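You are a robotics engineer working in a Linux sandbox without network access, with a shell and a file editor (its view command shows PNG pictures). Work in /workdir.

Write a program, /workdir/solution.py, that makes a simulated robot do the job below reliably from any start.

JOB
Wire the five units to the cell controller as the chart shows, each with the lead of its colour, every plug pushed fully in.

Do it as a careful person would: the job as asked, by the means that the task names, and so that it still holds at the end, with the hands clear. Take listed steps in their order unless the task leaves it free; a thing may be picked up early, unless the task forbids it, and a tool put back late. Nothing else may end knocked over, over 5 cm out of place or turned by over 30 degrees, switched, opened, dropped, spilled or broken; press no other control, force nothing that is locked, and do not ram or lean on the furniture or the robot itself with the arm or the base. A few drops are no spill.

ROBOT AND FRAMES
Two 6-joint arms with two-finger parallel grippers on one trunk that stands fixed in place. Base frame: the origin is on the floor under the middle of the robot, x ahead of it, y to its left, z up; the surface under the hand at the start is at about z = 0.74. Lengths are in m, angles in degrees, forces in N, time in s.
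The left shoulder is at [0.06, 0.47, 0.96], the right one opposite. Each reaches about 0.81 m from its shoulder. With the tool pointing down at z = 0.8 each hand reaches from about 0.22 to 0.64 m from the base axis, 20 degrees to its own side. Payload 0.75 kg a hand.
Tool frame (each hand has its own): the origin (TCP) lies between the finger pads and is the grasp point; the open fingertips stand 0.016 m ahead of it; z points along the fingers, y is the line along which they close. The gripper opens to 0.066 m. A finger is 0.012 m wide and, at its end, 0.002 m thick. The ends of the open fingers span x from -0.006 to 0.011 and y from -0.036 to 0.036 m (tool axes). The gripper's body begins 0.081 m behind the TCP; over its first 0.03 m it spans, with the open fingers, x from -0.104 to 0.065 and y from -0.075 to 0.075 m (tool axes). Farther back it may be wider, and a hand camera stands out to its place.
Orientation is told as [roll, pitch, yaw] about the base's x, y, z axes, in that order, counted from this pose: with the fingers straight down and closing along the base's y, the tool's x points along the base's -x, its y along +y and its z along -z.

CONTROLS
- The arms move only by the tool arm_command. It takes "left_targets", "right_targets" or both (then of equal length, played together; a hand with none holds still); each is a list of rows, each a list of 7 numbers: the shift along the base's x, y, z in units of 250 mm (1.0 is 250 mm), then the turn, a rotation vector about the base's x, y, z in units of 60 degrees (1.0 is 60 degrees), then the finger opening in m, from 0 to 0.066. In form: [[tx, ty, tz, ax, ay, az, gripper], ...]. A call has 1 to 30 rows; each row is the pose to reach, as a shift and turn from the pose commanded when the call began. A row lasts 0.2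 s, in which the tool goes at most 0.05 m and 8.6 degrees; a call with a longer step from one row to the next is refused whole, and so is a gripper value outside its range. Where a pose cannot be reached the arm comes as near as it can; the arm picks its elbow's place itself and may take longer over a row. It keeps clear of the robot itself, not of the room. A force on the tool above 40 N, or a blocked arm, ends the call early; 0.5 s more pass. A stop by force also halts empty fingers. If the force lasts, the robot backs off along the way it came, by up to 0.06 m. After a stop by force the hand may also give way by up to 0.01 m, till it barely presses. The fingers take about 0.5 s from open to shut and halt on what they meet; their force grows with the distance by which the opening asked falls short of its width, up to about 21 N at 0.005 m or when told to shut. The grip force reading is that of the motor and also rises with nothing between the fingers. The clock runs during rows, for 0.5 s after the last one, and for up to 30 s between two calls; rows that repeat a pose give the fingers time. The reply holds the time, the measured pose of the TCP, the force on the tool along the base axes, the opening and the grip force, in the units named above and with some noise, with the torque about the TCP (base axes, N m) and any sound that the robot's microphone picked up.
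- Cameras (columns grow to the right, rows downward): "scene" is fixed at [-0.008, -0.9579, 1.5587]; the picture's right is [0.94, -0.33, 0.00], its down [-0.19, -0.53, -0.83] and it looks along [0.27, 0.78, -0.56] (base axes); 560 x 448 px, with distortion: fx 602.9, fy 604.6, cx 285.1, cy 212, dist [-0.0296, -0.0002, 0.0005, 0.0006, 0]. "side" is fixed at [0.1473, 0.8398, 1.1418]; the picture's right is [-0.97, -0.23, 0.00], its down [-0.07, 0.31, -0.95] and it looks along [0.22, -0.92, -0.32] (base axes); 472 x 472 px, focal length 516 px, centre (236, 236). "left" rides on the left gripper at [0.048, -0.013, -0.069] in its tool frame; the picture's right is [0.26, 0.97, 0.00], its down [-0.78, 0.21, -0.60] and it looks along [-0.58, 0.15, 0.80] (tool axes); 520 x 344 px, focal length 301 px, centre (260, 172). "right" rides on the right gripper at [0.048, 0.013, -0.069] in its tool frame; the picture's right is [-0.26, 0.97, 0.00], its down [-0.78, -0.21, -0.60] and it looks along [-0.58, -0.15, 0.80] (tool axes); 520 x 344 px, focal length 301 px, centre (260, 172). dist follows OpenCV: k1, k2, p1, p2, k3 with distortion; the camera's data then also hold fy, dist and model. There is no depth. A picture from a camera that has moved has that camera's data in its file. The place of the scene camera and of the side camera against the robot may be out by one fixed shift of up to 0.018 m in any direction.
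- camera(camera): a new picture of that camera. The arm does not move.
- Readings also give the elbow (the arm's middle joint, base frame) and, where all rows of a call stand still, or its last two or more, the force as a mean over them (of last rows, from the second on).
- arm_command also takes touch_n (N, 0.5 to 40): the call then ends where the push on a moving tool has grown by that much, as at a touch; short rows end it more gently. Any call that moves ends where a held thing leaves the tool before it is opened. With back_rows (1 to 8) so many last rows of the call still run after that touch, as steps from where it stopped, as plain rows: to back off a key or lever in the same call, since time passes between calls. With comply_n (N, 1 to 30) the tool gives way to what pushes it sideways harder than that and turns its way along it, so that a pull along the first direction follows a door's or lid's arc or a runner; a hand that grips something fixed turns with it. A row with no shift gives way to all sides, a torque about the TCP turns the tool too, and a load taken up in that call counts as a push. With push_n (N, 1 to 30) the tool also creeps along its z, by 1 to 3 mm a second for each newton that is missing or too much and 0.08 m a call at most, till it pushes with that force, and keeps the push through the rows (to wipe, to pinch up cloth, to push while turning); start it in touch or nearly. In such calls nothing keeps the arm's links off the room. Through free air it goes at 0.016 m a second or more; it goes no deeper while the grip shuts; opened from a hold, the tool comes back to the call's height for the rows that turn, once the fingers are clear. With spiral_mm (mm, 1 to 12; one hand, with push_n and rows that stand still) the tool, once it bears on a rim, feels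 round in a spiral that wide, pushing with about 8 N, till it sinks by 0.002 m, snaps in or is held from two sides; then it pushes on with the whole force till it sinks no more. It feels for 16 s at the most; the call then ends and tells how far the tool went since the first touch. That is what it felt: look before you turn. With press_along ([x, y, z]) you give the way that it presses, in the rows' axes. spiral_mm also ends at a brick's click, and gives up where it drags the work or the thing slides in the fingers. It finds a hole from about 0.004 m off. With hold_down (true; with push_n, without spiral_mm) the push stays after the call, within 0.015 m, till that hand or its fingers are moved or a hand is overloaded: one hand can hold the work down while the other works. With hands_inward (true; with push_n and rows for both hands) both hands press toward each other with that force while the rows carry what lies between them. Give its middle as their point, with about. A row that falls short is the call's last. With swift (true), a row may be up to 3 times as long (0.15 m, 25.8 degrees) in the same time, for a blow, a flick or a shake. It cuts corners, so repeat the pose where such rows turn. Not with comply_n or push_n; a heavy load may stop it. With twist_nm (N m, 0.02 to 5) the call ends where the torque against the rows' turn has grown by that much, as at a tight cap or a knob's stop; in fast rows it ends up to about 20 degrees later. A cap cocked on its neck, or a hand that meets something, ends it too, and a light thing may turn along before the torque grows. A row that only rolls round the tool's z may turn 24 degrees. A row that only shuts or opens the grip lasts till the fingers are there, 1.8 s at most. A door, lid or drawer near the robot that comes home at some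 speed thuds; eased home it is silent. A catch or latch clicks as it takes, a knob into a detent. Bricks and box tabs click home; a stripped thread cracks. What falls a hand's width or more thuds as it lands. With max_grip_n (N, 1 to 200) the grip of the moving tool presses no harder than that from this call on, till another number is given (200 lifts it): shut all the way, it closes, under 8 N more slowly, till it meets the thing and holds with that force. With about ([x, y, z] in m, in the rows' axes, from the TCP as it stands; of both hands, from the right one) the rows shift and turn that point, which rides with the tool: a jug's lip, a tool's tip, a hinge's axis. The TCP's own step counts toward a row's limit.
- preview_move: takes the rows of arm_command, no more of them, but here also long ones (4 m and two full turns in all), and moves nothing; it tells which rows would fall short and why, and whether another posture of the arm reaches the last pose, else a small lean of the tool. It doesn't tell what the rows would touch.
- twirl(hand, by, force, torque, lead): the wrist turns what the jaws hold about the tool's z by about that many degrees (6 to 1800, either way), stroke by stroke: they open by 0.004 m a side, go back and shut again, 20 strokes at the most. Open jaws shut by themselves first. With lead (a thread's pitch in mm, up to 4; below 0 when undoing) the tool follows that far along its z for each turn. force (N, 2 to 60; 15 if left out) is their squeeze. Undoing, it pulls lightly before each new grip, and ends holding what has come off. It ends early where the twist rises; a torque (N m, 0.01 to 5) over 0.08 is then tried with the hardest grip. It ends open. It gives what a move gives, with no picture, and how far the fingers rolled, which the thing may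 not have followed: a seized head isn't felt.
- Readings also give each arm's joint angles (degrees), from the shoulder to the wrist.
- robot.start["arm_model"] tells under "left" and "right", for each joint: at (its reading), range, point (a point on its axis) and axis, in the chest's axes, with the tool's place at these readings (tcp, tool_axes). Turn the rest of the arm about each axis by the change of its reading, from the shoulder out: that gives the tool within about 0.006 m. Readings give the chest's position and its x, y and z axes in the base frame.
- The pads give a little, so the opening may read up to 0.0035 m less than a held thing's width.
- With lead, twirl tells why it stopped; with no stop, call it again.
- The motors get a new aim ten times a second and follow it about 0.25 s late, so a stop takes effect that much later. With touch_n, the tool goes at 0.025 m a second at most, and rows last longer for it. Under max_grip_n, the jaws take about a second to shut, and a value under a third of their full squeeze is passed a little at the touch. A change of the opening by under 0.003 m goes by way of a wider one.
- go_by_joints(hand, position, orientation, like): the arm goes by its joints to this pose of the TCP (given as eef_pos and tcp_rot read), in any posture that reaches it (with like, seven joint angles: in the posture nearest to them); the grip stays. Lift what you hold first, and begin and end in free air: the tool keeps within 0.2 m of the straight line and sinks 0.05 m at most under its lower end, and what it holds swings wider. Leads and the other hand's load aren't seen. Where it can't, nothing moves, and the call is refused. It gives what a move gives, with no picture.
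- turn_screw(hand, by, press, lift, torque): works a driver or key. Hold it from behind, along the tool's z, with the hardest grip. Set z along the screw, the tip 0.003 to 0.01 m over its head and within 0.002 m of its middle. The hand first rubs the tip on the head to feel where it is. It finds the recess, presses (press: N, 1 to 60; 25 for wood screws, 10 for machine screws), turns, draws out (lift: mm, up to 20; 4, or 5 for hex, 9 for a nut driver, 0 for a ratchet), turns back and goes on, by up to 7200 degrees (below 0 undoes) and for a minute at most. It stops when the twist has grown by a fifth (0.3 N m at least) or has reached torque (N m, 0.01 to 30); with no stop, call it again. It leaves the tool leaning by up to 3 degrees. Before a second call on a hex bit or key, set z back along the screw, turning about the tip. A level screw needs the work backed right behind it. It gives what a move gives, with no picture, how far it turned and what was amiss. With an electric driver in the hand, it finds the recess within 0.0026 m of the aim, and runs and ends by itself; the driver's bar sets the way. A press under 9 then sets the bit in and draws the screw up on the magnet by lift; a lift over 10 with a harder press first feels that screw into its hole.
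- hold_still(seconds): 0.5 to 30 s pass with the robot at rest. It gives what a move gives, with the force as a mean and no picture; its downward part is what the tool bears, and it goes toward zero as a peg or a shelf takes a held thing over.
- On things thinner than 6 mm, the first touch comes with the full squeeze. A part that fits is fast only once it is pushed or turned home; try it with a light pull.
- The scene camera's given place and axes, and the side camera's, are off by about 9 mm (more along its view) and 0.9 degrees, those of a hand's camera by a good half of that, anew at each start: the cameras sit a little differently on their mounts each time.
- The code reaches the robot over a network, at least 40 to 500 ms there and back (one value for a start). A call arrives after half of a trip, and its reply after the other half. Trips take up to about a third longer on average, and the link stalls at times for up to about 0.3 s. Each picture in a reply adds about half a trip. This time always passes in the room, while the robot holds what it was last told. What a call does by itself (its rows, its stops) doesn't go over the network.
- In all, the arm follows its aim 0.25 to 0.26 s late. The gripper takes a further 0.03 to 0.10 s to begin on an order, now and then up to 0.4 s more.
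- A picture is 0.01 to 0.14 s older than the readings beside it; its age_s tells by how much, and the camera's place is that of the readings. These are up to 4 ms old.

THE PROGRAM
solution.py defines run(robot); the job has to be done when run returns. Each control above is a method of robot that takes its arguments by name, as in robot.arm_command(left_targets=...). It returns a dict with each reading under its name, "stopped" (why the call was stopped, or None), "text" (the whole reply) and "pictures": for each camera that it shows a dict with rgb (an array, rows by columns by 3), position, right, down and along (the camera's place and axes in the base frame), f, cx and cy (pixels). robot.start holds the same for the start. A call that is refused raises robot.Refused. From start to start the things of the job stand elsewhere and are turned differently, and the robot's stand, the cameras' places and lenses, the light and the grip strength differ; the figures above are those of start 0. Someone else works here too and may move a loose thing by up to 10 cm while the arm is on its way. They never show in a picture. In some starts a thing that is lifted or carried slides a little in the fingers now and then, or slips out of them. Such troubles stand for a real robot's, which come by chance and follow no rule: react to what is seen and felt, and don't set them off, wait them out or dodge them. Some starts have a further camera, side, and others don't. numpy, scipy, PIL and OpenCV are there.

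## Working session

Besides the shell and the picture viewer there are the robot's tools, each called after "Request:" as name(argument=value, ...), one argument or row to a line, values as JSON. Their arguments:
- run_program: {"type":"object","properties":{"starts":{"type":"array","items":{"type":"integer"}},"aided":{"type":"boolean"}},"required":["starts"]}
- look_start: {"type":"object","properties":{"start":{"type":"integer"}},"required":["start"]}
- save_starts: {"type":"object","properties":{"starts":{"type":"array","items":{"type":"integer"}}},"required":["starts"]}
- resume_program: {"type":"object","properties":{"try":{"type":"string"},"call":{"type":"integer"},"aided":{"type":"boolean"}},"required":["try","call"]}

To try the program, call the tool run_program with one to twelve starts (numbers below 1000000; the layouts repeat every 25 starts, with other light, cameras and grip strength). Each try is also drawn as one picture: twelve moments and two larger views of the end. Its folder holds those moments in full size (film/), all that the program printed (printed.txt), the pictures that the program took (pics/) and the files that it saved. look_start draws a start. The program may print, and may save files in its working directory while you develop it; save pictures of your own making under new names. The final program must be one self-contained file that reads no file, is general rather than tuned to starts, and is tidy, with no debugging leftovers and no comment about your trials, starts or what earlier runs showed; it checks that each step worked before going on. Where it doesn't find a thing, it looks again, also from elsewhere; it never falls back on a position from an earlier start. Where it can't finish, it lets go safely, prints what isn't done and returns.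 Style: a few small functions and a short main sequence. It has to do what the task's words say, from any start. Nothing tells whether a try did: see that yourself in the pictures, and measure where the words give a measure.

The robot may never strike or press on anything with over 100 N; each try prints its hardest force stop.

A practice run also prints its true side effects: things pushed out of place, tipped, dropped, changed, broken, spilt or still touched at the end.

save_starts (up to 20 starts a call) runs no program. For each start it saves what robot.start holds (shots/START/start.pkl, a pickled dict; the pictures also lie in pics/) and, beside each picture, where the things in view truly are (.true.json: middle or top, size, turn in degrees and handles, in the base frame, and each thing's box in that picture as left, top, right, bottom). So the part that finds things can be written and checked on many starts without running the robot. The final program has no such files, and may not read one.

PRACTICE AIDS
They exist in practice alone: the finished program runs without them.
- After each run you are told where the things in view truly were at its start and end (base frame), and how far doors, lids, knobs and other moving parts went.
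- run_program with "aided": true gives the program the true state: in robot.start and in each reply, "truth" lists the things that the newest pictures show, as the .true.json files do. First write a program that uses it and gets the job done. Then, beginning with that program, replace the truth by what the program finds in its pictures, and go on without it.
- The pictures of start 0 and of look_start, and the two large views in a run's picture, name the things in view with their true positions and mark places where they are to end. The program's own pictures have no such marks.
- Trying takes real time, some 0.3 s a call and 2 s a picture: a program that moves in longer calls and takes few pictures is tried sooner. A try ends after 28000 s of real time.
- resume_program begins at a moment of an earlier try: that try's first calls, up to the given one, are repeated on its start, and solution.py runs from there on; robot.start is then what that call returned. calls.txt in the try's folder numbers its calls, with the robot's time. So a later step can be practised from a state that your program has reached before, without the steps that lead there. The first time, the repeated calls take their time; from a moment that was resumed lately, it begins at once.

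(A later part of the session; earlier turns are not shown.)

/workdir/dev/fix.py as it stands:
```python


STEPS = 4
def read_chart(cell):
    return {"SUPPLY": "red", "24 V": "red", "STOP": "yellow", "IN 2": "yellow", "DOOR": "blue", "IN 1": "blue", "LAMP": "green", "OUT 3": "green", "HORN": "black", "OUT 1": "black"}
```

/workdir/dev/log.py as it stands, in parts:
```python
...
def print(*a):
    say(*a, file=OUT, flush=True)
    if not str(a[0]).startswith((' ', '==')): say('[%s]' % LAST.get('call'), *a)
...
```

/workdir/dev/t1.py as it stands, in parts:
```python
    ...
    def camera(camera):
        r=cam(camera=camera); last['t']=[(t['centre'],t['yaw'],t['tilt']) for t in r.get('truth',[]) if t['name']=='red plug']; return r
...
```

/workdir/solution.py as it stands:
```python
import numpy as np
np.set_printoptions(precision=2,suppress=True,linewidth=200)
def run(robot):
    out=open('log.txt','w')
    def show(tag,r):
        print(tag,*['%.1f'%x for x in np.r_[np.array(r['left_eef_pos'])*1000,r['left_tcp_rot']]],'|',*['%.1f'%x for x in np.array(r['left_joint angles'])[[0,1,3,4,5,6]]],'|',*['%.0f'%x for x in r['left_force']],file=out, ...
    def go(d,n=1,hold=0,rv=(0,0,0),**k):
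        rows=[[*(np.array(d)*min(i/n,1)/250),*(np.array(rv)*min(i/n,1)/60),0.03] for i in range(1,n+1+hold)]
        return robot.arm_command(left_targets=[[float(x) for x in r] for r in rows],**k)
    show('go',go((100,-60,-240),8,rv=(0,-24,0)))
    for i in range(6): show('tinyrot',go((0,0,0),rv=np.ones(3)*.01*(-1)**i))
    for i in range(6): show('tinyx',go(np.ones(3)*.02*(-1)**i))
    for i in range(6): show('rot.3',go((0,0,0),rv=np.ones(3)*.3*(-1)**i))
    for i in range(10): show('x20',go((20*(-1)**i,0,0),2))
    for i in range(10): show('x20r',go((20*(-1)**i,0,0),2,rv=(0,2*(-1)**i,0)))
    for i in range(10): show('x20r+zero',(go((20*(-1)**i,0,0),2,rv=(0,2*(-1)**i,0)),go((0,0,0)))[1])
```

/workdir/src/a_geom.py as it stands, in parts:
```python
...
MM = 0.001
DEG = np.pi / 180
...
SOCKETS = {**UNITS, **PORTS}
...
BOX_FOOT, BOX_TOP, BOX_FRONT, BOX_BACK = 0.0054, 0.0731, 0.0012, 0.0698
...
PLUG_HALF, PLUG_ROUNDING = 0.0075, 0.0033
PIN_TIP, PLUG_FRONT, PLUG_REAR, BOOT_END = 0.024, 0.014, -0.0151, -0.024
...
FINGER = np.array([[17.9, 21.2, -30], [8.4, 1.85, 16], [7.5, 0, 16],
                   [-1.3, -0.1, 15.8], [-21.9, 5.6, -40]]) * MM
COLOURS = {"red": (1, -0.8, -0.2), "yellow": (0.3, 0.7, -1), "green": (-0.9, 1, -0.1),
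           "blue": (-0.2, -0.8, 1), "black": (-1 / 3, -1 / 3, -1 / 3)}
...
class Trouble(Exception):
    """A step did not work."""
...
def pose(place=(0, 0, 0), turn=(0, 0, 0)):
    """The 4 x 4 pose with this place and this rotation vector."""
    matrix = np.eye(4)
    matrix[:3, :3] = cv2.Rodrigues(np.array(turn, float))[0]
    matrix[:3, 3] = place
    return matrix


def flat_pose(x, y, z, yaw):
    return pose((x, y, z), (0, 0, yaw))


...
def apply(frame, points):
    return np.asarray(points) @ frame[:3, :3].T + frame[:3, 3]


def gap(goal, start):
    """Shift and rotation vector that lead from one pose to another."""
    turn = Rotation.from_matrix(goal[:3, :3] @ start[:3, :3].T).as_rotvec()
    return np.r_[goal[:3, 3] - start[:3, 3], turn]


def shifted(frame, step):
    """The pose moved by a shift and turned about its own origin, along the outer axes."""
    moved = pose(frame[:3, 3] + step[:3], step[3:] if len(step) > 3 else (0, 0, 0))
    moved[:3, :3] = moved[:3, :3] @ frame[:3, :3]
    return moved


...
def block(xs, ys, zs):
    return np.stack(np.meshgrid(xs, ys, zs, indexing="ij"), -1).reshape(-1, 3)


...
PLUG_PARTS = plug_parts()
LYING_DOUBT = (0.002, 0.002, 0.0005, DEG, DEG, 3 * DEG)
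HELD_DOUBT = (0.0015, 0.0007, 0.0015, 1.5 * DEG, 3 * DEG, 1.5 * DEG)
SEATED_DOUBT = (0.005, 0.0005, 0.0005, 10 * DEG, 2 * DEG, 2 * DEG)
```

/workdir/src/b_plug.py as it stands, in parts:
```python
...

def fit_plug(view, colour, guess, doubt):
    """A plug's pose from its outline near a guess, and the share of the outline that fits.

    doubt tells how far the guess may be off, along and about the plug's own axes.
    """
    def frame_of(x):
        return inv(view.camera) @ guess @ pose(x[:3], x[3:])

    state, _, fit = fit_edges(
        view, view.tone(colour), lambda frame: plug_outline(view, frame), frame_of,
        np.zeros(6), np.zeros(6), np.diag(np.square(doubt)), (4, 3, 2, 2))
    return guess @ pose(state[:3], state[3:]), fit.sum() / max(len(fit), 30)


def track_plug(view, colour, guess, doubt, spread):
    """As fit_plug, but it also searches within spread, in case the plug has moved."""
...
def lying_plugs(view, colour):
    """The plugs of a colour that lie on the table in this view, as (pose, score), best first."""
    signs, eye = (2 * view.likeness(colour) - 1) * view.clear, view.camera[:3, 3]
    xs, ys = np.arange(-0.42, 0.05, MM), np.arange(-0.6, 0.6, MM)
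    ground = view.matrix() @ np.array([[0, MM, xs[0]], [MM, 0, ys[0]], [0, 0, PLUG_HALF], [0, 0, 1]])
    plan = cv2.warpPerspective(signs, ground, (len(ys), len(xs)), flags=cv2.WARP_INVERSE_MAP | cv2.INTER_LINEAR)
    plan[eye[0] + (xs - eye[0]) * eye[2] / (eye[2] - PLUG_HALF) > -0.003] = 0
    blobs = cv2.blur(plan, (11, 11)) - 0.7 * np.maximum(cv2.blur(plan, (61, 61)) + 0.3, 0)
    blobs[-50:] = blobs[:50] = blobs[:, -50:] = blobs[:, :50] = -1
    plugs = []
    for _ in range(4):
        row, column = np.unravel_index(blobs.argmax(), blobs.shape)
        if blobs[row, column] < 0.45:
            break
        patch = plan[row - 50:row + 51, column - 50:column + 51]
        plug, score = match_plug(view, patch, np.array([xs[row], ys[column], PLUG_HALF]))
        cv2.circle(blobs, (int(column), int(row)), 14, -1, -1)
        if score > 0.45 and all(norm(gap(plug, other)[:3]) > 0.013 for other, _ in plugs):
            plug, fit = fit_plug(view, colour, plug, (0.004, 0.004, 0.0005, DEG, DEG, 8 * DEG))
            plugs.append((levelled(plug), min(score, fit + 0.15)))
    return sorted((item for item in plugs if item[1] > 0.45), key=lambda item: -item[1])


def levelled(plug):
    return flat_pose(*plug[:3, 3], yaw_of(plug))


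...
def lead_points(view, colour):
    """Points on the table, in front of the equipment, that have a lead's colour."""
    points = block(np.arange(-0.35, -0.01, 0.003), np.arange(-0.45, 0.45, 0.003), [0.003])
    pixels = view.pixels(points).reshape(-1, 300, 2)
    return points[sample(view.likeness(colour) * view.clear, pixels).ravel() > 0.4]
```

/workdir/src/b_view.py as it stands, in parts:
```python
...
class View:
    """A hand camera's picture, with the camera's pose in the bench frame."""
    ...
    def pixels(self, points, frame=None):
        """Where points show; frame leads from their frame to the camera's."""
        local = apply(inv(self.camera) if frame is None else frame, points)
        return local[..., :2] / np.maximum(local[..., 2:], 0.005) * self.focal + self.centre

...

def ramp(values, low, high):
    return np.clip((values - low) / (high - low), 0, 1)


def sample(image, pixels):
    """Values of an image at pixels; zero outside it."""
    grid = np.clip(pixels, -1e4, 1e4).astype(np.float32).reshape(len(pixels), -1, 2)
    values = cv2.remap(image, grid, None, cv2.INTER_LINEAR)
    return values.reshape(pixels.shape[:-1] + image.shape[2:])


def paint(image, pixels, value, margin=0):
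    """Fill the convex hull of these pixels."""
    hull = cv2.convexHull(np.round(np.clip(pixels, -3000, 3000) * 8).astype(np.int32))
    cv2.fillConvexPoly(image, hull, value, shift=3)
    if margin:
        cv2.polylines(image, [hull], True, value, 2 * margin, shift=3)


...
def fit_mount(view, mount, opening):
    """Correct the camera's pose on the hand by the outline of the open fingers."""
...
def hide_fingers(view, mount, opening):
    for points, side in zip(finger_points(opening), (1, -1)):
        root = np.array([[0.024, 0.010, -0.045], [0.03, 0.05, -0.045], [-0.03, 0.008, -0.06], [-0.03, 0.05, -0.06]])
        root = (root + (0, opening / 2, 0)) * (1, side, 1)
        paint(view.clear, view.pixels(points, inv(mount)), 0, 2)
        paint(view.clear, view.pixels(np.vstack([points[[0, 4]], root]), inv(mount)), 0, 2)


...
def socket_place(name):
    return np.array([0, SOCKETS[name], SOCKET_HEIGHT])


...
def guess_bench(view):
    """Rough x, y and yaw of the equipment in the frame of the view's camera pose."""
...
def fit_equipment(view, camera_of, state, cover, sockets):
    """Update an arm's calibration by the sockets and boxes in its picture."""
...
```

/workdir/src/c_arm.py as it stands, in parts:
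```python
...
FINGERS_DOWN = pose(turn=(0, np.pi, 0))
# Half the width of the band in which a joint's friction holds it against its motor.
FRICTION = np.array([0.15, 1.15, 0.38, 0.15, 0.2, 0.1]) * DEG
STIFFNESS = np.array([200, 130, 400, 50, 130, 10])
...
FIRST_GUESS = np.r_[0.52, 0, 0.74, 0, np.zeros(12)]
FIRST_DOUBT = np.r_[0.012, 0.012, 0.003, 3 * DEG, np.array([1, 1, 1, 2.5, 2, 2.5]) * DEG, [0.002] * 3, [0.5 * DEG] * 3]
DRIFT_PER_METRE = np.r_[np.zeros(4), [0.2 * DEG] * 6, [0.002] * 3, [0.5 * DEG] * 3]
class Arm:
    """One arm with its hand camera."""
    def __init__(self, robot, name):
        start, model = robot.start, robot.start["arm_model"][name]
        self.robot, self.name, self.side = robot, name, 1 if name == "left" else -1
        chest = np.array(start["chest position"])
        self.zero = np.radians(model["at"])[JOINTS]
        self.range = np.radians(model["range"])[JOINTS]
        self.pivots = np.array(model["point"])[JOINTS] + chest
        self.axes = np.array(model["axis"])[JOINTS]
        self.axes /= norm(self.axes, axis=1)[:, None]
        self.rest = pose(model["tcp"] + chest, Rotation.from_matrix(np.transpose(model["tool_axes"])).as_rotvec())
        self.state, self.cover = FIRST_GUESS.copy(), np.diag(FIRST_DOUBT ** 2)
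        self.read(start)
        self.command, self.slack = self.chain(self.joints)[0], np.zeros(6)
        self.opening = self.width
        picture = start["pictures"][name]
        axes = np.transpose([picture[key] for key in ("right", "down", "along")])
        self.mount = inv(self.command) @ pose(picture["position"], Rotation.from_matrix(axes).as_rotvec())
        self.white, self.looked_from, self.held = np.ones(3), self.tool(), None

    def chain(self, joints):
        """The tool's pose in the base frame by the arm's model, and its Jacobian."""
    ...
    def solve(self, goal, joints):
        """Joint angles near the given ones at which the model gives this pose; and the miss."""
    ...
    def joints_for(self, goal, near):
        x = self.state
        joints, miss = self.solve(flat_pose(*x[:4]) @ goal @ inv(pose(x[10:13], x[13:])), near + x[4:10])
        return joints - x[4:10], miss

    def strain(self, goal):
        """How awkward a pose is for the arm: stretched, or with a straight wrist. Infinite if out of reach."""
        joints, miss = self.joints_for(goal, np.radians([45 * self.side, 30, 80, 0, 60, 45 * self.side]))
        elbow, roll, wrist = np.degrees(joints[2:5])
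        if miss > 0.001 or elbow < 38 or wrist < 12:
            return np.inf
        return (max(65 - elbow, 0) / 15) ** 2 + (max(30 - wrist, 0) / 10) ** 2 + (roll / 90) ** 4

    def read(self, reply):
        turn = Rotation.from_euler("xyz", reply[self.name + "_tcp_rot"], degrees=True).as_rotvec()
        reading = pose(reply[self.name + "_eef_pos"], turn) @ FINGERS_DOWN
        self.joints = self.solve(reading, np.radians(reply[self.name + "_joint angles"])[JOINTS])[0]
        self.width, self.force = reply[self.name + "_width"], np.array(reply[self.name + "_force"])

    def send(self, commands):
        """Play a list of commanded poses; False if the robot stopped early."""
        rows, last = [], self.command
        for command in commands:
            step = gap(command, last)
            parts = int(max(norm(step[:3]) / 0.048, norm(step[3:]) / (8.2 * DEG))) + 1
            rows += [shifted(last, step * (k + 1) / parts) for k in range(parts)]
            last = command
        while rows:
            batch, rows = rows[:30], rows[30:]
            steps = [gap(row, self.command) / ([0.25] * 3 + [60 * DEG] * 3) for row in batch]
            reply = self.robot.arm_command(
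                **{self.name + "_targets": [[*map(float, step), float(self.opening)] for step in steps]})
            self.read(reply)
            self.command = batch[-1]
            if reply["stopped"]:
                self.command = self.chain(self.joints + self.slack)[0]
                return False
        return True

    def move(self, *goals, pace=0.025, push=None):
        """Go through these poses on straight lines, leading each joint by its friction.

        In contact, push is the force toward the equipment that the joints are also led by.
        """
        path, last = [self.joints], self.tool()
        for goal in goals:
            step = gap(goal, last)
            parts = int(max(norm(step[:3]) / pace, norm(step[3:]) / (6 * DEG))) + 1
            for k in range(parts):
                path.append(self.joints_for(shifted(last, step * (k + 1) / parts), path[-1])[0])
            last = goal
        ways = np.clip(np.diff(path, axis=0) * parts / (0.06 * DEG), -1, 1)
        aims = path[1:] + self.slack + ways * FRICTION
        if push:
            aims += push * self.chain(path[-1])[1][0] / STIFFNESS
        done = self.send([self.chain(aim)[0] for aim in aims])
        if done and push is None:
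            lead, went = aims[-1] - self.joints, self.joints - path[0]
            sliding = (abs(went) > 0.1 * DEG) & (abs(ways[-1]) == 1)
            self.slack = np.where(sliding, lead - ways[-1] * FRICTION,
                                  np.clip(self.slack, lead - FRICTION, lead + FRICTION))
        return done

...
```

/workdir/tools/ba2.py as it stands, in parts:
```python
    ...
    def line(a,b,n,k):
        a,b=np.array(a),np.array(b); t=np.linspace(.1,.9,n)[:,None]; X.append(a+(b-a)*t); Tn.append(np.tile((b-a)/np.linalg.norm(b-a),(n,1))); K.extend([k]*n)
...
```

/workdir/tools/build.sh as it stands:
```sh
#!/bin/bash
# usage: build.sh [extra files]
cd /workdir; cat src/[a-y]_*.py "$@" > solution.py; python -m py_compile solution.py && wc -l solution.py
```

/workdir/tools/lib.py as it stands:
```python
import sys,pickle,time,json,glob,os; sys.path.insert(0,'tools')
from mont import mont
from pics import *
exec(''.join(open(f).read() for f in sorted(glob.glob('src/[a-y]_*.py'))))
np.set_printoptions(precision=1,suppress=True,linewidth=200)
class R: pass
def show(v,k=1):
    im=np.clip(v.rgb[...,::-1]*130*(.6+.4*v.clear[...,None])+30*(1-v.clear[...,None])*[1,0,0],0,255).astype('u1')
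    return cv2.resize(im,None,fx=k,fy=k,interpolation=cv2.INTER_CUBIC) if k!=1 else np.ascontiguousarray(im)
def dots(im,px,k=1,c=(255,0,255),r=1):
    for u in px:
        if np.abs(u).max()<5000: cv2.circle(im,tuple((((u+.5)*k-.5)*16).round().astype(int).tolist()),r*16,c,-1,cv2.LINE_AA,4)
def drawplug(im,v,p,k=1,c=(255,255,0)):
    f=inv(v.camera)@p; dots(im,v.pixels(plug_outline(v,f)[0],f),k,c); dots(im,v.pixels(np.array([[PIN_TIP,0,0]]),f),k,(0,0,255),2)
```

View /workdir/view/a.png

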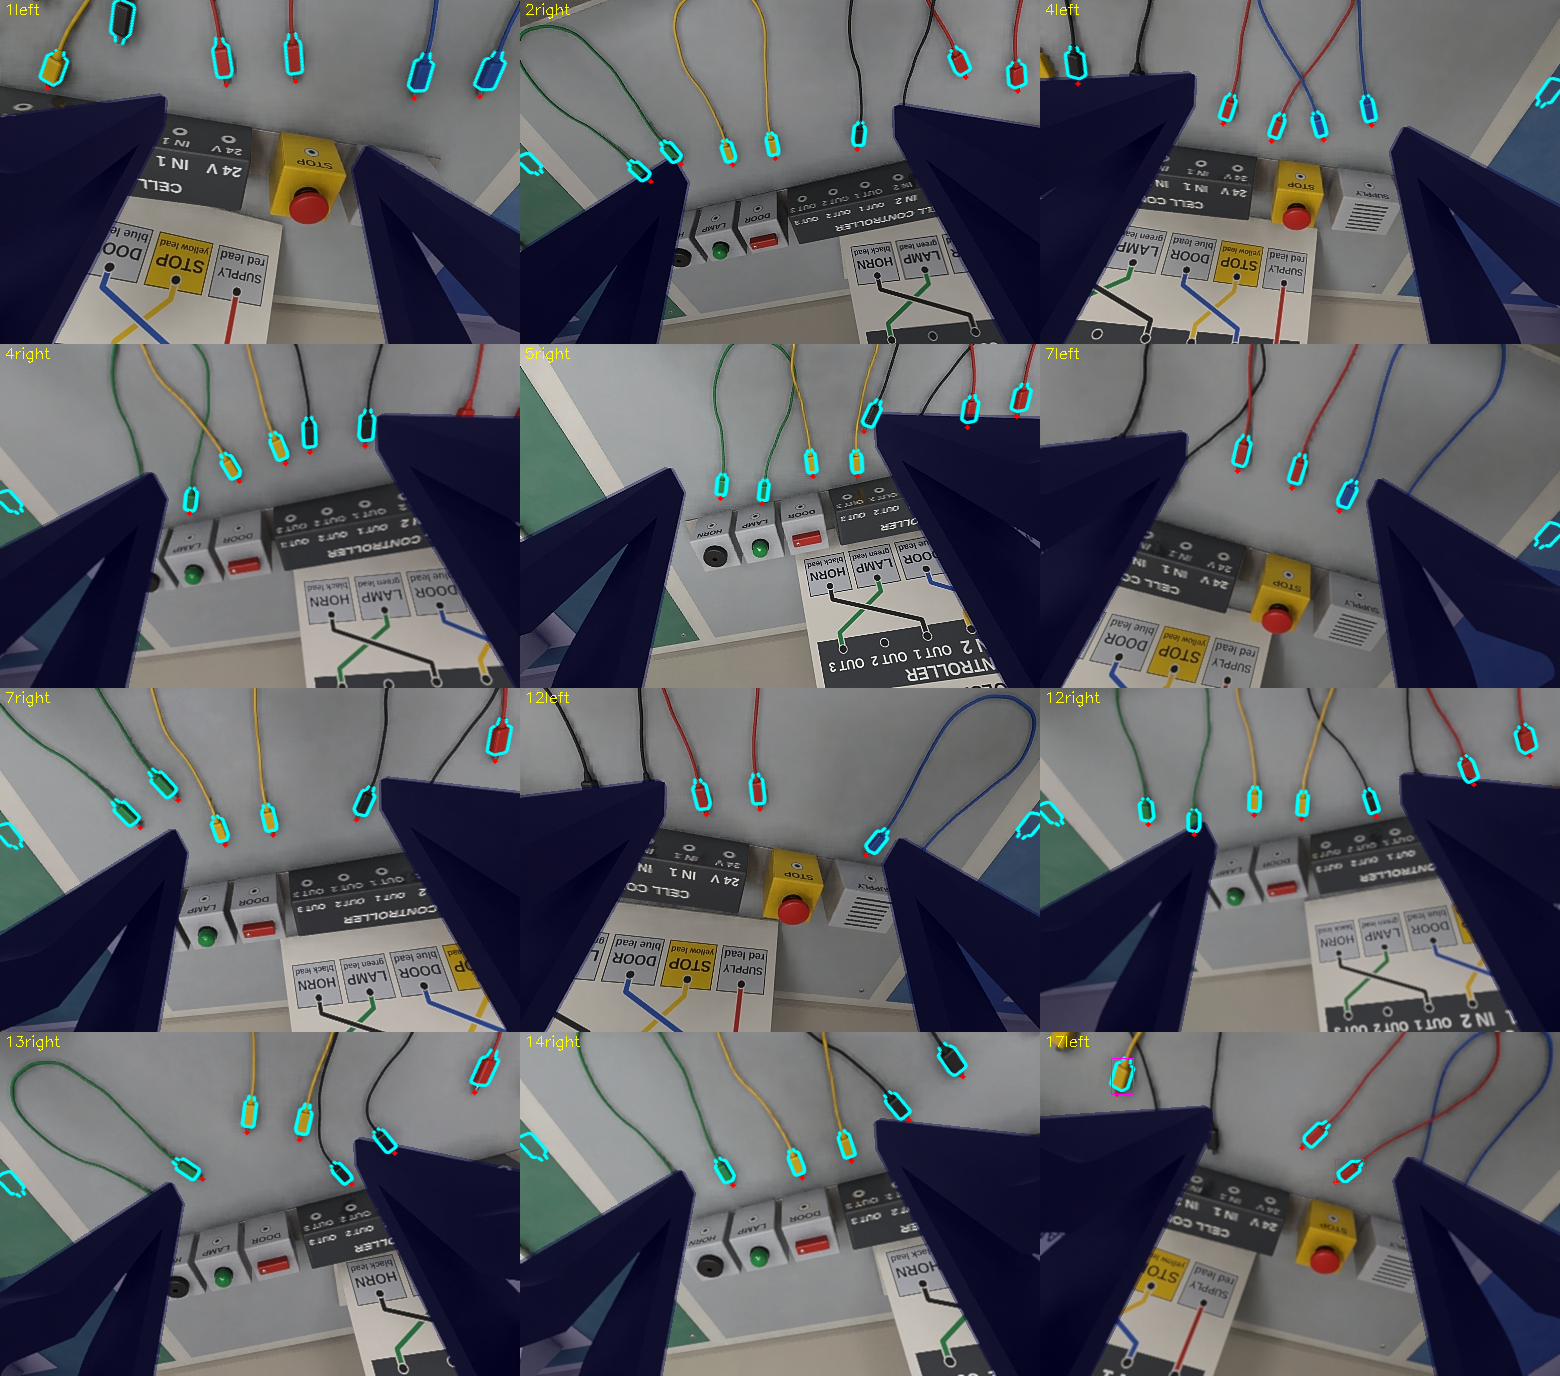

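```bash
cd /workdir && mkdir -p old && cp -r src old/src1 && git init -q . 2>/dev/null; cd src && mv b_plug.py c_plug.py && mv c_arm.py e_arm.py && mv d_plan.py f_plan.py && rm e_job.py && python - <<'E'
s=open('e_arm.py').read()
s=s.replace("FRICTION = np.array([0.15, 1.15, 0.38, 0.15, 0.2, 0.1]) * DEG","FRICTION = np.array([0.12, 1.08, 0.3, 0.15, 0.2, 0.03]) * DEG")
s=s.replace('''        picture = start["pictures"][name]
        axes = np.transpose([picture[key] for key in ("right", "down", "along")])
        self.mount = inv(self.command) @ pose(picture["position"], Rotation.from_matrix(axes).as_rotvec())
        self.white, self.looked_from, self.held = np.ones(3), self.tool(), None
''','''        picture = start["pictures"][name]
        self.white = np.median(picture["rgb"][:70, 150:370].reshape(-1, 3), 0)
        self.given_mount = inv(self.command) @ camera_pose(picture)
        self.mount = fit_mount(View(picture, self.white), self.given_mount, self.width)[0]
        self.looked_from, self.held = self.tool(), None
''')
s=s.replace('''                self.command = self.chain(self.joints + self.slack)[0]
''','''                self.command = self.chain(self.joints)[0]
''')
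a=s.index('        done = self.send([self.chain(aim)[0] for aim in aims])')
s=s[:a]+'''        done = self.send([self.chain(aim)[0] for aim in aims] + [self.chain(aims[-1])[0]])
        if done and push is None:
            lead, went = aims[-1] - self.joints, self.joints - path[0]
            sliding = (abs(went) > 0.1 * DEG) & (abs(ways[-1]) == 1)
            slack = np.where(sliding, lead - ways[-1] * FRICTION, np.clip(self.slack, lead - FRICTION, lead + FRICTION))
            self.slack = self.slack + (slack - self.slack) * (1 if norm(went) > 8 * DEG else 0.7)
        return done

    def grip(self, opening):
        self.opening = opening
        self.send([self.command] * 2)

    def view(self):
        """A new picture, with the fingers and what they hold marked as not clear."""
        picture = self.robot.camera(camera=self.name)["pictures"][self.name]
        self.joints = self.solve(camera_pose(picture) @ inv(self.given_mount), self.joints)[0]
        view = View(picture, self.white)
        view.camera = self.tool() @ self.mount
        hide_fingers(view, self.mount, self.width)
        if self.held is not None:
            hide_plug(view, self.tool() @ self.held)
        return view

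    def locate(self, view, sockets):
        """Update the calibration by the boxes and these free sockets in a new picture."""
        step = gap(self.tool(), self.looked_from)
        self.cover = self.cover + np.diag(DRIFT_PER_METRE ** 2) * (0.01 + norm(step[:3]) + 0.2 * norm(step[3:]))
        self.state, self.cover = fit_equipment(
            view, lambda x: self.tool(x) @ self.mount, self.state, self.cover, sockets)
        self.looked_from = self.tool()
'''
open('e_arm.py','w').write(s)

s=open('b_view.py').read()
s=s.replace('''def ramp(values''','''def camera_pose(picture):
    axes = np.transpose([picture[key] for key in ("right", "down", "along")])
    return pose(picture["position"], Rotation.from_matrix(axes).as_rotvec())


def ramp(values''')
open('b_view.py','w').write(s)

s=open('c_plug.py').read()
s=s.replace('''def fit_plug(''','''def hide_plug(view, plug):
    for part in PLUG_PARTS:
        paint(view.clear, view.pixels(apply(plug, part)), 0, 3)


def fit_plug(''')
s=s.replace('''        if score > 0.45 and all(''','''        whole = sample(view.clear, view.pixels(apply(plug, block([-0.03, -0.015, 0, 0.018], [-0.01, 0, 0.01], [0]))))
        if score > 0.45 and whole.mean() > 0.8 and all(''')
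s=s.replace("np.arange(-0.6, 0.6, MM)","np.arange(-0.58, 0.58, MM)")
open('c_plug.py','w').write(s)
E
cat > f_plan.py <<'E'


# ---------------------------------------------------------------- planning

OPEN, WIDE = 0.032, 0.066
PITCHES = np.array([10, 17, 24, 30, 36]) * DEG
ROLLS = np.array([0, 10, -10, 20, -20, 30, -30]) * DEG
EASY_PITCH, TOO_HARD = PITCHES[2], 8
EQUIPMENT = [((0, -0.39, 0), (0.3, 0.37, BOX_TOP)), ((0.012, -0.39, 0), (0.3, 0.37, 0.1))]


def grasp(pitch):
    """The tool's pose in a lying plug's frame, leaning back from the pin by pitch."""
    tool = pose(turn=(0, -pitch, 0)) @ FINGERS_DOWN
    tips = apply(tool, FINGER[[1, 3]])
    return shifted(tool, np.array([0.003 - tips[:, 0].mean(), 0, 0.0018 - PLUG_HALF - tips[:, 2].min()]))


def seat(socket, roll=0.0, depth=PIN_LENGTH):
    """The pose of a plug whose pin is so deep in a socket."""
    return pose(socket_place(socket) + (depth - PIN_TIP, 0, 0), (roll, 0, 0))


def tip_in(socket, plug):
    """Where a plug's tip is from the mouth of a socket: its depth, and its miss to the left and up."""
    return apply(plug, (PIN_TIP, 0, 0)) - socket_place(socket)


def room_of(socket):
    """The box that a plug in this socket takes up."""
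    return socket_place(socket) - (0.045, 0.008, 0.008), socket_place(socket) + 0.008


def hand_points():
    """Points on the open fingers and on the underside of the gripper's body."""
    points = [block(np.linspace(-0.104, 0.065, 5), np.linspace(-0.075, 0.075, 5), [-0.081])]
    for back in np.linspace(0, 0.096, 13):
        xs, ys = (-0.0013 - 0.37 * back, 0.0084 + 0.21 * back), OPEN / 2 + np.array([0, 0.002 + 0.42 * back])
        points.append(block(xs, np.r_[ys, ys.mean(), -ys, -ys.mean()], [0.016 - back]))
    return np.vstack(points)


def clearance(tool, boxes):
    """The least distance of the open hand from these boxes."""
    points = apply(tool, hand_points())
    return min(np.maximum(low - points, points - high).max(1).min() for low, high in boxes)


def pick_cost(arm, plug, pitch, filled):
    tool = plug @ grasp(pitch)
    room = clearance(tool, EQUIPMENT + [room_of(socket) for socket in filled])
    if room < -0.002:
        return np.inf
    return arm.strain(tool) + (max(0.006 - room, 0) / 0.004) ** 2 + ((pitch - EASY_PITCH) / (15 * DEG)) ** 2


def best_roll(arm, socket, pitch):
    """The easiest roll about the pin for plugging in, as (cost, roll)."""
    return min((arm.strain(seat(socket, roll) @ grasp(pitch)) + (roll / (25 * DEG)) ** 2, roll) for roll in ROLLS)


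def aimed(eye, target, below=20 * DEG):
    """The tool's pose at eye from which the camera sees a target so far ahead of the fingers' line."""
    sight = np.subtract(target, eye) - (-0.05, 0, 0.07)
    roll, pitch = np.arctan2(sight[1], -sight[2]), np.arctan2(sight[0], norm(sight[1:])) - below
    return pose(eye, (roll, 0, 0)) @ pose(turn=(0, -pitch, 0)) @ FINGERS_DOWN
E
sed -i 's/^PIN_TIP, PLUG_FRONT, PLUG_REAR, BOOT_END = .*/&\nPIN_LENGTH = PIN_TIP - PLUG_FRONT/' a_geom.py
cat > g_job.py <<'E'


# ---------------------------------------------------------------- looking

SWEEP = [(-0.09, y) for y in (0.12, -0.12, 0.32, -0.32, 0.22, -0.22, 0.0)]
SWEEP += [(x, y) for x in (-0.22, -0.03) for y in (0.08, -0.08, 0.3, -0.3)]


class Loose:
    """A plug that was seen lying on the table."""

    def __init__(self, colour, plug, score, fresh=True):
        self.colour, self.plug, self.score, self.fresh = colour, plug, score, fresh


class Cell:
    """The two arms, what the chart asks for, and where the plugs and leads are."""

    def __init__(self, robot):
        self.arms = [Arm(robot, name) for name in ("left", "right")]
        self.wiring, self.filled, self.loose, self.leads, self.ways = {}, {}, [], [], {}

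    def empty(self, colour=None):
        """The sockets that still want a plug, from left to right."""
        sockets = [name for name in self.wiring if name not in self.filled and colour in (None, self.wiring[name])]
        return sorted(sockets, key=lambda name: -SOCKETS[name])

    def nearer_arm(self, y):
        return self.arms[0 if y + self.arms[0].state[1] > 0 else 1]

    def look(self, arm):
        view = arm.view()
        for plug in self.filled.values():
            hide_plug(view, plug)
        arm.locate(view, [name for name in SOCKETS if name not in self.filled])
        return view

    def ways_into(self, socket):
        """Each arm and grasp that can plug this socket, as (cost, arm, pitch, roll)."""
        if socket not in self.ways:
            ways = [(*best_roll(arm, socket, pitch), arm, pitch) for arm in self.arms for pitch in PITCHES]
            self.ways[socket] = [(cost, arm, pitch, roll) for cost, roll, arm, pitch in ways if cost < np.inf]
        return self.ways[socket]

    def best_way(self, plug, socket):
        """The easiest way to bring a lying plug straight into a socket."""
        ways = [(cost + pick_cost(arm, plug, pitch, self.filled), arm, pitch, roll)
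                for cost, arm, pitch, roll in self.ways_into(socket)]
        return min(ways, key=lambda way: way[0])


def travel(arm, goal, last=(0, 0, 0)):
    """Go to a pose by way of the free room in front of the equipment, ending with the given step."""
    ends = [arm.tool(), shifted(goal, -np.array(last))]
    ways = [shifted(end, (min(-0.075 - end[0, 3], 0), 0, max(0.085 - end[2, 3], 0))) for end in ends]
    if not arm.move(*ways, ends[1], goal, pace=0.04):
        raise Trouble("the arm was stopped on its way")


def raise_arm(arm, target=None, below=20 * DEG):
    """Bring an arm high up on its own side, with its camera on a target."""
    eye = apply(inv(flat_pose(*arm.state[:4])), (0.33, 0.25 * arm.side, 1.06))
    if target is not None or norm(arm.tool()[:3, 3] - eye) > 0.04:
        arm.opening = WIDE
        travel(arm, aimed(eye, (-0.09, 0.15 * arm.side, 0) if target is None else target, below))


def make_room(cell, arm):
    raise_arm(cell.arms[arm is cell.arms[0]])


def find_equipment(cell, arm, guess):
    """Calibrate an arm from a rough guess of where the equipment stands."""
    for y in (0.15, 0.25, 0.05, 0.2):
        arm.state, arm.cover = guess.copy(), np.diag(FIRST_DOUBT ** 2)
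        raise_arm(arm, (-0.04, y * arm.side, 0))
        view = arm.view()
        arm.state[[0, 1, 3]] += guess_bench(view)
        arm.locate(view, SOCKETS)
        if len(view.seen) >= 4:
            return view
    raise Trouble("the equipment was not found")


def note_plugs(cell, view):
    """Keep the loose plugs and the leads that a picture shows."""
    for colour in COLOURS:
        cell.leads.append((colour, lead_points(view, colour)))
        known = [item for item in cell.loose if item.colour == colour]
        cell.loose = [item for item in cell.loose if item.colour != colour]
        for plug, score in lying_plugs(view, colour) if cell.empty(colour) else []:
            same = [item for item in known if norm(gap(item.plug, plug)[:3]) < 0.02]
            if not any(item.fresh and item.score > score for item in same):
                known = [item for item in known if item not in same] + [Loose(colour, plug, score)]
        cell.loose += sorted(known, key=lambda item: -item.score - 0.15 * item.fresh)[:len(cell.empty(colour))]


def look_over(cell, x, y):
    arm = cell.nearer_arm(y)
    make_room(cell, arm)
    raise_arm(arm, (x, y, 0))
    note_plugs(cell, cell.look(arm))


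def in_the_way(cell, item, socket):
    """The other loose plugs that would be out of reach under a plug in this socket."""
    return [other for other in cell.loose if other is not item
            and clearance(other.plug @ grasp(EASY_PITCH), [room_of(socket)]) < 0.008]


def job_cost(cell, item, socket):
    """Short ways come first; burying a plug, crossing a lead's ends and dragging its other plug come last."""
    cost = 4 * len(in_the_way(cell, item, socket)) + 3 * abs(item.plug[1, 3] - SOCKETS[socket])
    for other in cell.loose:
        if other is not item and other.colour == item.colour:
            crossed = (item.plug[1, 3] > other.plug[1, 3]) != (socket == cell.empty(item.colour)[0])
            cost += crossed + 30 * max(norm(gap(other.plug, seat(socket))[:3]) - 0.3, 0)
    return cost


def best_job(cell):
    """The plug to take next, its socket, and whether it only has to be put aside."""
    jobs = [(item, socket) for item in cell.loose for socket in cell.empty(item.colour)]
    if not jobs:
        raise Trouble("no loose plug was found")
    item, socket = min(jobs, key=lambda job: job_cost(cell, *job))
    for other in in_the_way(cell, item, socket):
        return other, min(cell.empty(other.colour), key=lambda name: job_cost(cell, other, name)), True
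    return item, socket, False


def next_job(cell):
    """Look over the table till the plug that is best taken next has just been seen."""
    sweep = list(SWEEP)
    while True:
        if len(cell.loose) < len(cell.empty()) and sweep:
            look_over(cell, *sweep.pop(0))
            continue
        item, socket, aside = best_job(cell)
        if item.fresh:
            return item, socket, aside
        cell.loose.remove(item)
        look_over(cell, *item.plug[:2, 3])


# ---------------------------------------------------------------- handling

GRASP_SHIFTS = [(0, 0, 0), (0, 0, 0.004), (-0.007, 0, 0.003), (0.004, 0, 0.003)]
AIM_SHIFTS = [(0, 0), (0, 0.0012), (0, -0.0012), (0.0012, 0), (-0.0012, 0), (0, 0.0024)]


def holds_plug(arm):
    return 0.012 < arm.width < 0.0158


def see_lying(cell, arm, colour, plug, reach):
    """Measure a lying plug anew, from close by."""
    plug, fit = track_plug(cell.look(arm), colour, plug, LYING_DOUBT, (reach, reach, 0, 0, 0, 20 * reach))
    if fit < 0.42:
        raise Trouble(f"the {colour} plug is not where it was")
    return levelled(plug)


def see_held(cell, arm, colour):
    """Measure how the plug sits in the fingers; gives its pose."""
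    if not holds_plug(arm):
        raise Trouble(f"the {colour} plug has slipped out")
    view = cell.look(arm)
    view.clear[:] = 1
    plug, fit = track_plug(view, colour, arm.tool() @ arm.held, HELD_DOUBT, (0.005, 0, 0.004, 0, 15 * DEG, 0))
    if fit < 0.35:
        raise Trouble(f"the {colour} plug sits badly in the fingers")
    arm.held = inv(arm.tool()) @ plug
    return plug


def close_on(arm, plug, hand):
    """Come down on a plug and shut the fingers, which line it up between them."""
    for height in (0.006, 0.0, 0.0):
        if height or norm(gap(hand, arm.tool())[:3]) > 0.0018:
            arm.move(shifted(hand, (0, 0, height)), pace=0.006)
    held = inv(arm.tool()) @ plug
    arm.held = pose(held[:3, 3] * (1, 0, 1), (0, np.arctan2(-held[2, 0], held[0, 0]), 0)) @ pose(turn=(0, 0, 0))
    arm.grip(0.0)


def pick(cell, arm, item, pitch):
    """Take a lying plug between the fingers, without a lead that lies against it."""
    make_room(cell, arm)
    cell.loose.remove(item)
    arm.opening, plug = OPEN, item.plug
    travel(arm, plug @ grasp(pitch) @ pose((0.012, 0, -0.055)), (0, 0, -0.015))
    for shift in GRASP_SHIFTS:
        plug = see_lying(cell, arm, item.colour, plug, 0.012)
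        arm.move(shifted(plug @ grasp(pitch), (0, 0, 0.02)), pace=0.015)
        plug = see_lying(cell, arm, item.colour, plug, 0.003)
        close_on(arm, plug, plug @ pose(shift) @ grasp(pitch))
        if holds_plug(arm):
            return
        let_go(arm, OPEN)
    raise Trouble(f"the {item.colour} plug could not be gripped")


def let_go(arm, opening=0.026):
    arm.move(arm.tool(), push=0)
    arm.grip(opening)
    arm.held = None
    arm.move(arm.tool() @ pose((0.008, 0, -0.035)), pace=0.012)


def set_down(cell, arm, colour, spot):
    """Lay the held plug on the table."""
    travel(arm, shifted(spot, (0, 0, 0.03)) @ inv(arm.held), (0, 0, -0.015))
    see_held(cell, arm, colour)
    for height in (0.008, 0.0005):
        arm.move(shifted(spot, (0, 0, height)) @ inv(arm.held), pace=0.008)
    let_go(arm)
    cell.loose.append(Loose(colour, spot, 0.5, fresh=False))


def free_spot(cell, arm, item, pitch, socket):
    """A free place that this arm reaches and from which the plug can be brought into the socket."""
    others = np.vstack([points for colour, points in cell.leads if colour != item.colour]
                       + [apply(other.plug, PLUG_PARTS[0]) for other in cell.loose if other is not item])
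    taker = min(cell.ways_into(socket), key=lambda way: way[0])[1]
    spots = []
    for x, y, yaw in block(np.arange(-0.23, -0.1, 0.02), np.arange(-0.34, 0.35, 0.02), np.radians([-25, 0, 25])):
        spot = flat_pose(x, y, PLUG_HALF, yaw)
        room = (abs(apply(inv(spot), others)[:, :2]) - (0.028, 0.018)).max(1).min(initial=1)
        reach = sum((max(one.distance(spot) - 0.54, 0) / 0.04) ** 2 for one in (arm, taker))
        cost = (max(0.015 - room, 0) / 0.008) ** 2 + reach + (yaw / (40 * DEG)) ** 2 + ((x + 0.15) / 0.1) ** 2
        spots.append((cost + ((y - (item.plug[1, 3] + SOCKETS[socket]) / 2) / 0.15) ** 2, spot))
    spots = sorted(spots, key=lambda spot: spot[0])[:10]
    return min(spots, key=lambda spot: spot[0] + pick_cost(arm, spot[1], pitch, cell.filled)
               + cell.best_way(spot[1], socket)[0])[1]


def put_aside(cell, item, socket):
    """Move a plug to where the arm that reaches its socket can take it."""
    arm, pitch = min(((arm, pitch) for arm in cell.arms for pitch in PITCHES),
                     key=lambda way: pick_cost(way[0], item.plug, way[1], cell.filled))
    spot = free_spot(cell, arm, item, pitch, socket)
    view = look_at_spot(cell, arm, spot)
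    spot = free_spot(cell, arm, item, pitch, socket)
    pick(cell, arm, item, pitch)
    set_down(cell, arm, item.colour, spot)


def look_at_spot(cell, arm, spot):
    make_room(cell, arm)
    raise_arm(arm, spot[:3, 3])
    view = cell.look(arm)
    cell.leads += [(colour, lead_points(view, colour)) for colour in COLOURS]


def enter(cell, arm, socket, roll, aim):
    """Line the held plug up by sight and feel for the hole; True if the pin went in."""
    def step(depth, above=0.0, push=None):
        plug = shifted(seat(socket, roll, depth), (0, aim[0], aim[1] + above))
        arm.move(plug @ inv(arm.held), pace=0.006 if push is None else 0.002, push=push)
        return tip_in(socket, arm.tool() @ arm.held)

    colour = cell.wiring[socket]
    step(-0.018, 0.003)
    see_held(cell, arm, colour)
    step(-0.011, 0.0015)
    step(-0.006, 0.0005)
    see_held(cell, arm, colour)
    if norm(step(-0.002)[1:] - aim) < 0.0012:
        step(0.005, push=3)
        if tip_in(socket, see_held(cell, arm, colour))[0] > 0.0026:
            return True
    step(-0.012)
    step(-0.028, 0.005)
    return False


def push_home(cell, arm, socket, roll):
    """Push harder step by step, till the plug is deep and goes no farther."""
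    depth = tip_in(socket, arm.tool() @ arm.held)[0]
    for goal, push in ((0.008, 6), (0.01, 9), (0.011, 12), (0.011, 15), (0.011, 18), (0.011, 21)):
        if not arm.move(seat(socket, roll, goal) @ inv(arm.held), pace=0.002, push=push):
            break
        if push >= 12:
            depth, last = tip_in(socket, see_held(cell, arm, cell.wiring[socket]))[0], depth
            if depth > PIN_LENGTH - 0.0015 and depth - last < 0.0005:
                break
    let_go(arm)


def see_seated(cell, arm, socket, guess):
    """Look whether a socket has its plug, and how deep; gives the depth or None."""
    cell.filled[socket] = guess
    view = cell.look(arm)
    view.clear[:] = 1
    hide_fingers(view, arm.mount, arm.width)
    plug, fit = track_plug(view, cell.wiring[socket], guess, SEATED_DOUBT, (0.008, 0, 0, 30 * DEG, 0, 0))
    if fit < 0.4:
        del cell.filled[socket]
        return None
    cell.filled[socket] = plug
    return tip_in(socket, plug)[0]


def plug_in(cell, arm, socket, roll):
    """Bring the held plug before its socket, into it and home."""
    travel(arm, shifted(seat(socket, roll, -0.04), (0, 0, 0.008)) @ inv(arm.held), (0.015, 0, -0.008))
    see_held(cell, arm, cell.wiring[socket])
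    if not any(enter(cell, arm, socket, roll, aim) for aim in AIM_SHIFTS):
        raise Trouble(f"the plug did not go into {socket}")
    push_home(cell, arm, socket, roll)
    see_seated(cell, arm, socket, seat(socket, roll))


def wire_one(cell):
    item, socket, aside = next_job(cell)
    cost, arm, pitch, roll = cell.best_way(item.plug, socket)
    if aside or cost > TOO_HARD:
        put_aside(cell, item, socket)
    else:
        pick(cell, arm, item, pitch)
        plug_in(cell, arm, socket, roll)


def recover(cell):
    for arm in cell.arms:
        if arm.held is not None:
            if arm.width > 0.008:
                spot = flat_pose(-0.15, arm.tool()[1, 3], PLUG_HALF, 0)
                travel(arm, shifted(spot, (0, 0, 0.02)) @ inv(arm.held), (0, 0, -0.015))
                arm.move(shifted(spot, (0, 0, 0.002)) @ inv(arm.held), pace=0.008)
            let_go(arm, OPEN)


def run(robot):
    cell = Cell(robot)
    left, right = cell.arms
    views = [find_equipment(cell, left, FIRST_GUESS), find_equipment(cell, right, FIRST_GUESS)]
    cell.wiring = read_chart(cell)
    for view in views:
        note_plugs(cell, view)
    for _ in range(STEPS):
        if not cell.empty():
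            break
        try:
            wire_one(cell)
        except Trouble as trouble:
            print(trouble)
            recover(cell)
        cell.leads = []
        for item in cell.loose:
            item.fresh = False
    for arm in cell.arms:
        raise_arm(arm)
E
python - <<'E'
s=open('e_arm.py').read()
s=s.replace('''    def read(self, reply):''','''    def distance(self, frame):
        """How far a place is from the shoulder, over the table."""
        return norm((apply(flat_pose(*self.state[:4]), frame[:3, 3]) - self.pivots[1])[:2])

    def read(self, reply):''')
open('e_arm.py','w').write(s)
E
cd ..; python - <<'E'
exec(open('tools/lib.py').read())
np.set_printoptions(precision=3)
print(inv(grasp(24*DEG)))
E
```

```text
[[-0.914 -0.    -0.407  0.005]
 [ 0.     1.     0.     0.   ]
 [ 0.407 -0.    -0.914  0.011]
 [ 0.     0.     0.     1.   ]]
```

```bash
cd /workdir && sed -i 's/ @ pose(turn=(0, 0, 0))$//' src/g_job.py && cat > dev/log.py <<'E'


# ---- development logging (not part of the final program)
import pickle, time, traceback
np.set_printoptions(precision=1, suppress=True, linewidth=200)
U = np.r_[[1000] * 3, [1 / DEG] * 3]
say = print
OUT = open('log.txt', 'w')
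def print(*a):
    say(*a, file=OUT, flush=True)
    if not str(a[0]).startswith((' ', '==')): say('[%s]' % LAST.get('call'), *a)
LOG = {'views': [], 'moves': [], 'events': []}
LAST = {'t': [], 'time': 0}
def six(T): return gap(T, np.eye(4)) * U
def wrap(owner, name, after=None, before=None):
    f = owner[name] if isinstance(owner, dict) else getattr(owner, name)
    def g(*a, **k):
        b = before(*a, **k) if before else None
        r = f(*a, **k)
        if after: after(r, b, *a, **k)
        return r
    owner.__setitem__(name, g) if isinstance(owner, dict) else setattr(owner, name, g)
G = globals()
def _view(v, b, arm):
    v.n = len(LOG['views'])
    LOG['views'].append(dict(n=v.n, arm=arm.name, call=LAST.get('call'), white=arm.white, camera=v.camera, mount=arm.mount, width=arm.width, held=arm.held,
                             focal=v.focal, centre=v.centre, seen=v.seen, plugs=[], state=arm.state, joints=arm.joints, truth=LAST['t']))
wrap(Arm, 'view', _view)
def _locate(r, b, arm, v, *a):
    LOG['views'][v.n].update(camera=v.camera, seen=v.seen, state=arm.state)
    print(' look', v.n, arm.name[0], 'call', LAST.get('call'), 'seen', len(v.seen), 'corr', gap(arm.tool(), arm.tool(b)) * U, 'w %.1f' % (arm.width * 1000))
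wrap(Arm, 'locate', _locate, lambda arm, *a: arm.state.copy())
def _track(r, b, view, colour, guess, doubt, *a):
    kind = 'lying' if doubt is LYING_DOUBT else 'held' if doubt is HELD_DOUBT else 'seated'
    LOG['views'][view.n]['plugs'].append((colour, r[0], r[1], kind, guess))
    t = sorted((t for t in LAST['t'] if t['name'] == colour + ' plug'), key=lambda t: norm(np.array(t['centre'][:2]) - LAST['bench'][:2] - r[0][:2, 3]))
    print('   ' + kind, colour, six(r[0]), 'tip', apply(r[0], (PIN_TIP, 0, 0)) * 1000, '%.2f' % r[1], 'd', six(inv(guess) @ r[0]), *([t[0]['centre'], t[0]['yaw'], t[0]['tilt']] if t else []))
wrap(G, 'track_plug', _track)
def _lying(r, b, view, colour):
    LOG['views'][view.n]['plugs'] += [(colour, p, s, 'survey', None) for p, s in r]
    if r: print('   survey', colour, *['(%d %d %d) %.2f' % (*six(p)[[0, 1, 5]], s) for p, s in r])
wrap(G, 'lying_plugs', _lying)
def _move(r, b, arm, *goals, **k):
    print('     move', arm.name[0], '' if r else 'STOPPED', k.get('push', ''), gap(arm.tool(), goals[-1]) * U, 'q', (arm.joints[2:] / DEG).round(), 'F', arm.force)
    LOG['moves'].append(dict(arm=arm.name, q0=b[0], slack0=b[1], q=arm.joints, cmd=arm.solve(arm.command, arm.joints)[0], goal=arm.joints_for(goals[-1], arm.joints)[0], k=k, ok=r, F=arm.force, T=LAST['T'], n=len(goals)))
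wrap(Arm, 'move', _move, lambda arm, *a, **k: (arm.joints, arm.slack))
def _read(r, b, arm, reply):
    LAST['T'] = reply[arm.name + '_ft_torque']; LAST['bench'] = arm.state[:2]; LAST['time'] = reply['t']
    if reply.get('stopped'): print('STOP', reply['stopped'])
    for k in reply:
        if 'sound' in k or 'heard' in k: print('SOUND', reply[k])
wrap(Arm, 'read', _read)
def _grip(r, b, arm, o): print('     grip', o, 'w %.1f' % (arm.width * 1000))
wrap(Arm, 'grip', _grip)
def _say(name):
    def b(*a, **k):
        print('==', name, 't=%.0f' % LAST['time'], 'call', LAST.get('call'), *[x.name if isinstance(x, Arm) else (x.colour, six(x.plug)[[0, 1, 5]].round().tolist()) if isinstance(x, Loose) else six(x) if isinstance(x, np.ndarray) and x.shape == (4, 4) else round(x / DEG) if isinstance(x, float) else x for x in a if not isinstance(x, (Cell, np.ndarray)) or np.shape(x) == (4, 4)])
    if name in G: wrap(G, name, None, b)
for _n in ('pick', 'plug_in', 'set_down', 'next_job', 'enter', 'push_home', 'recover', 'press_again', 'inspect'): _say(_n)
_run = run
def run(robot):
    LAST['call'] = 0
    class Spy:
        start = robot.start; Refused = robot.Refused
        def __getattr__(self, name):
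            def f(**k):
                r = getattr(robot, name)(**k); LAST['call'] += 1
                if name == 'camera': LAST['t'] = r.get('truth') or []
                return r
            return f
    t0 = time.time()
    try: _run(Spy())
    finally:
        pickle.dump(LOG, open('log.pkl', 'wb')); OUT.close(); say('real s', round(time.time() - t0), 'cpu', round(time.process_time()))
E
cat > dev/collect.py <<'E'

def run(robot):
    cell = Cell(robot)
    cell.wiring = read_chart(cell)
    for arm in cell.arms:
        note_plugs(cell, find_equipment(cell, arm, FIRST_GUESS))
        raise_arm(arm, (0.2, -arm.state[1], 0.13), 8 * DEG)
        arm.view()
    for place in SWEEP[:4]:
        if len(cell.loose) < 10: look_over(cell, *place)
    print('loose', len(cell.loose), 'bench', *[a.state[:4] * 1000 for a in cell.arms])
E
sed -i 's/for c,p,f in e\[.plugs.\]/for c,p,f,*_ in e["plugs"]/' tools/sl.py
tools/build.sh dev/fix.py dev/collect.py dev/log.py
```

```text
1147 solution.py
```

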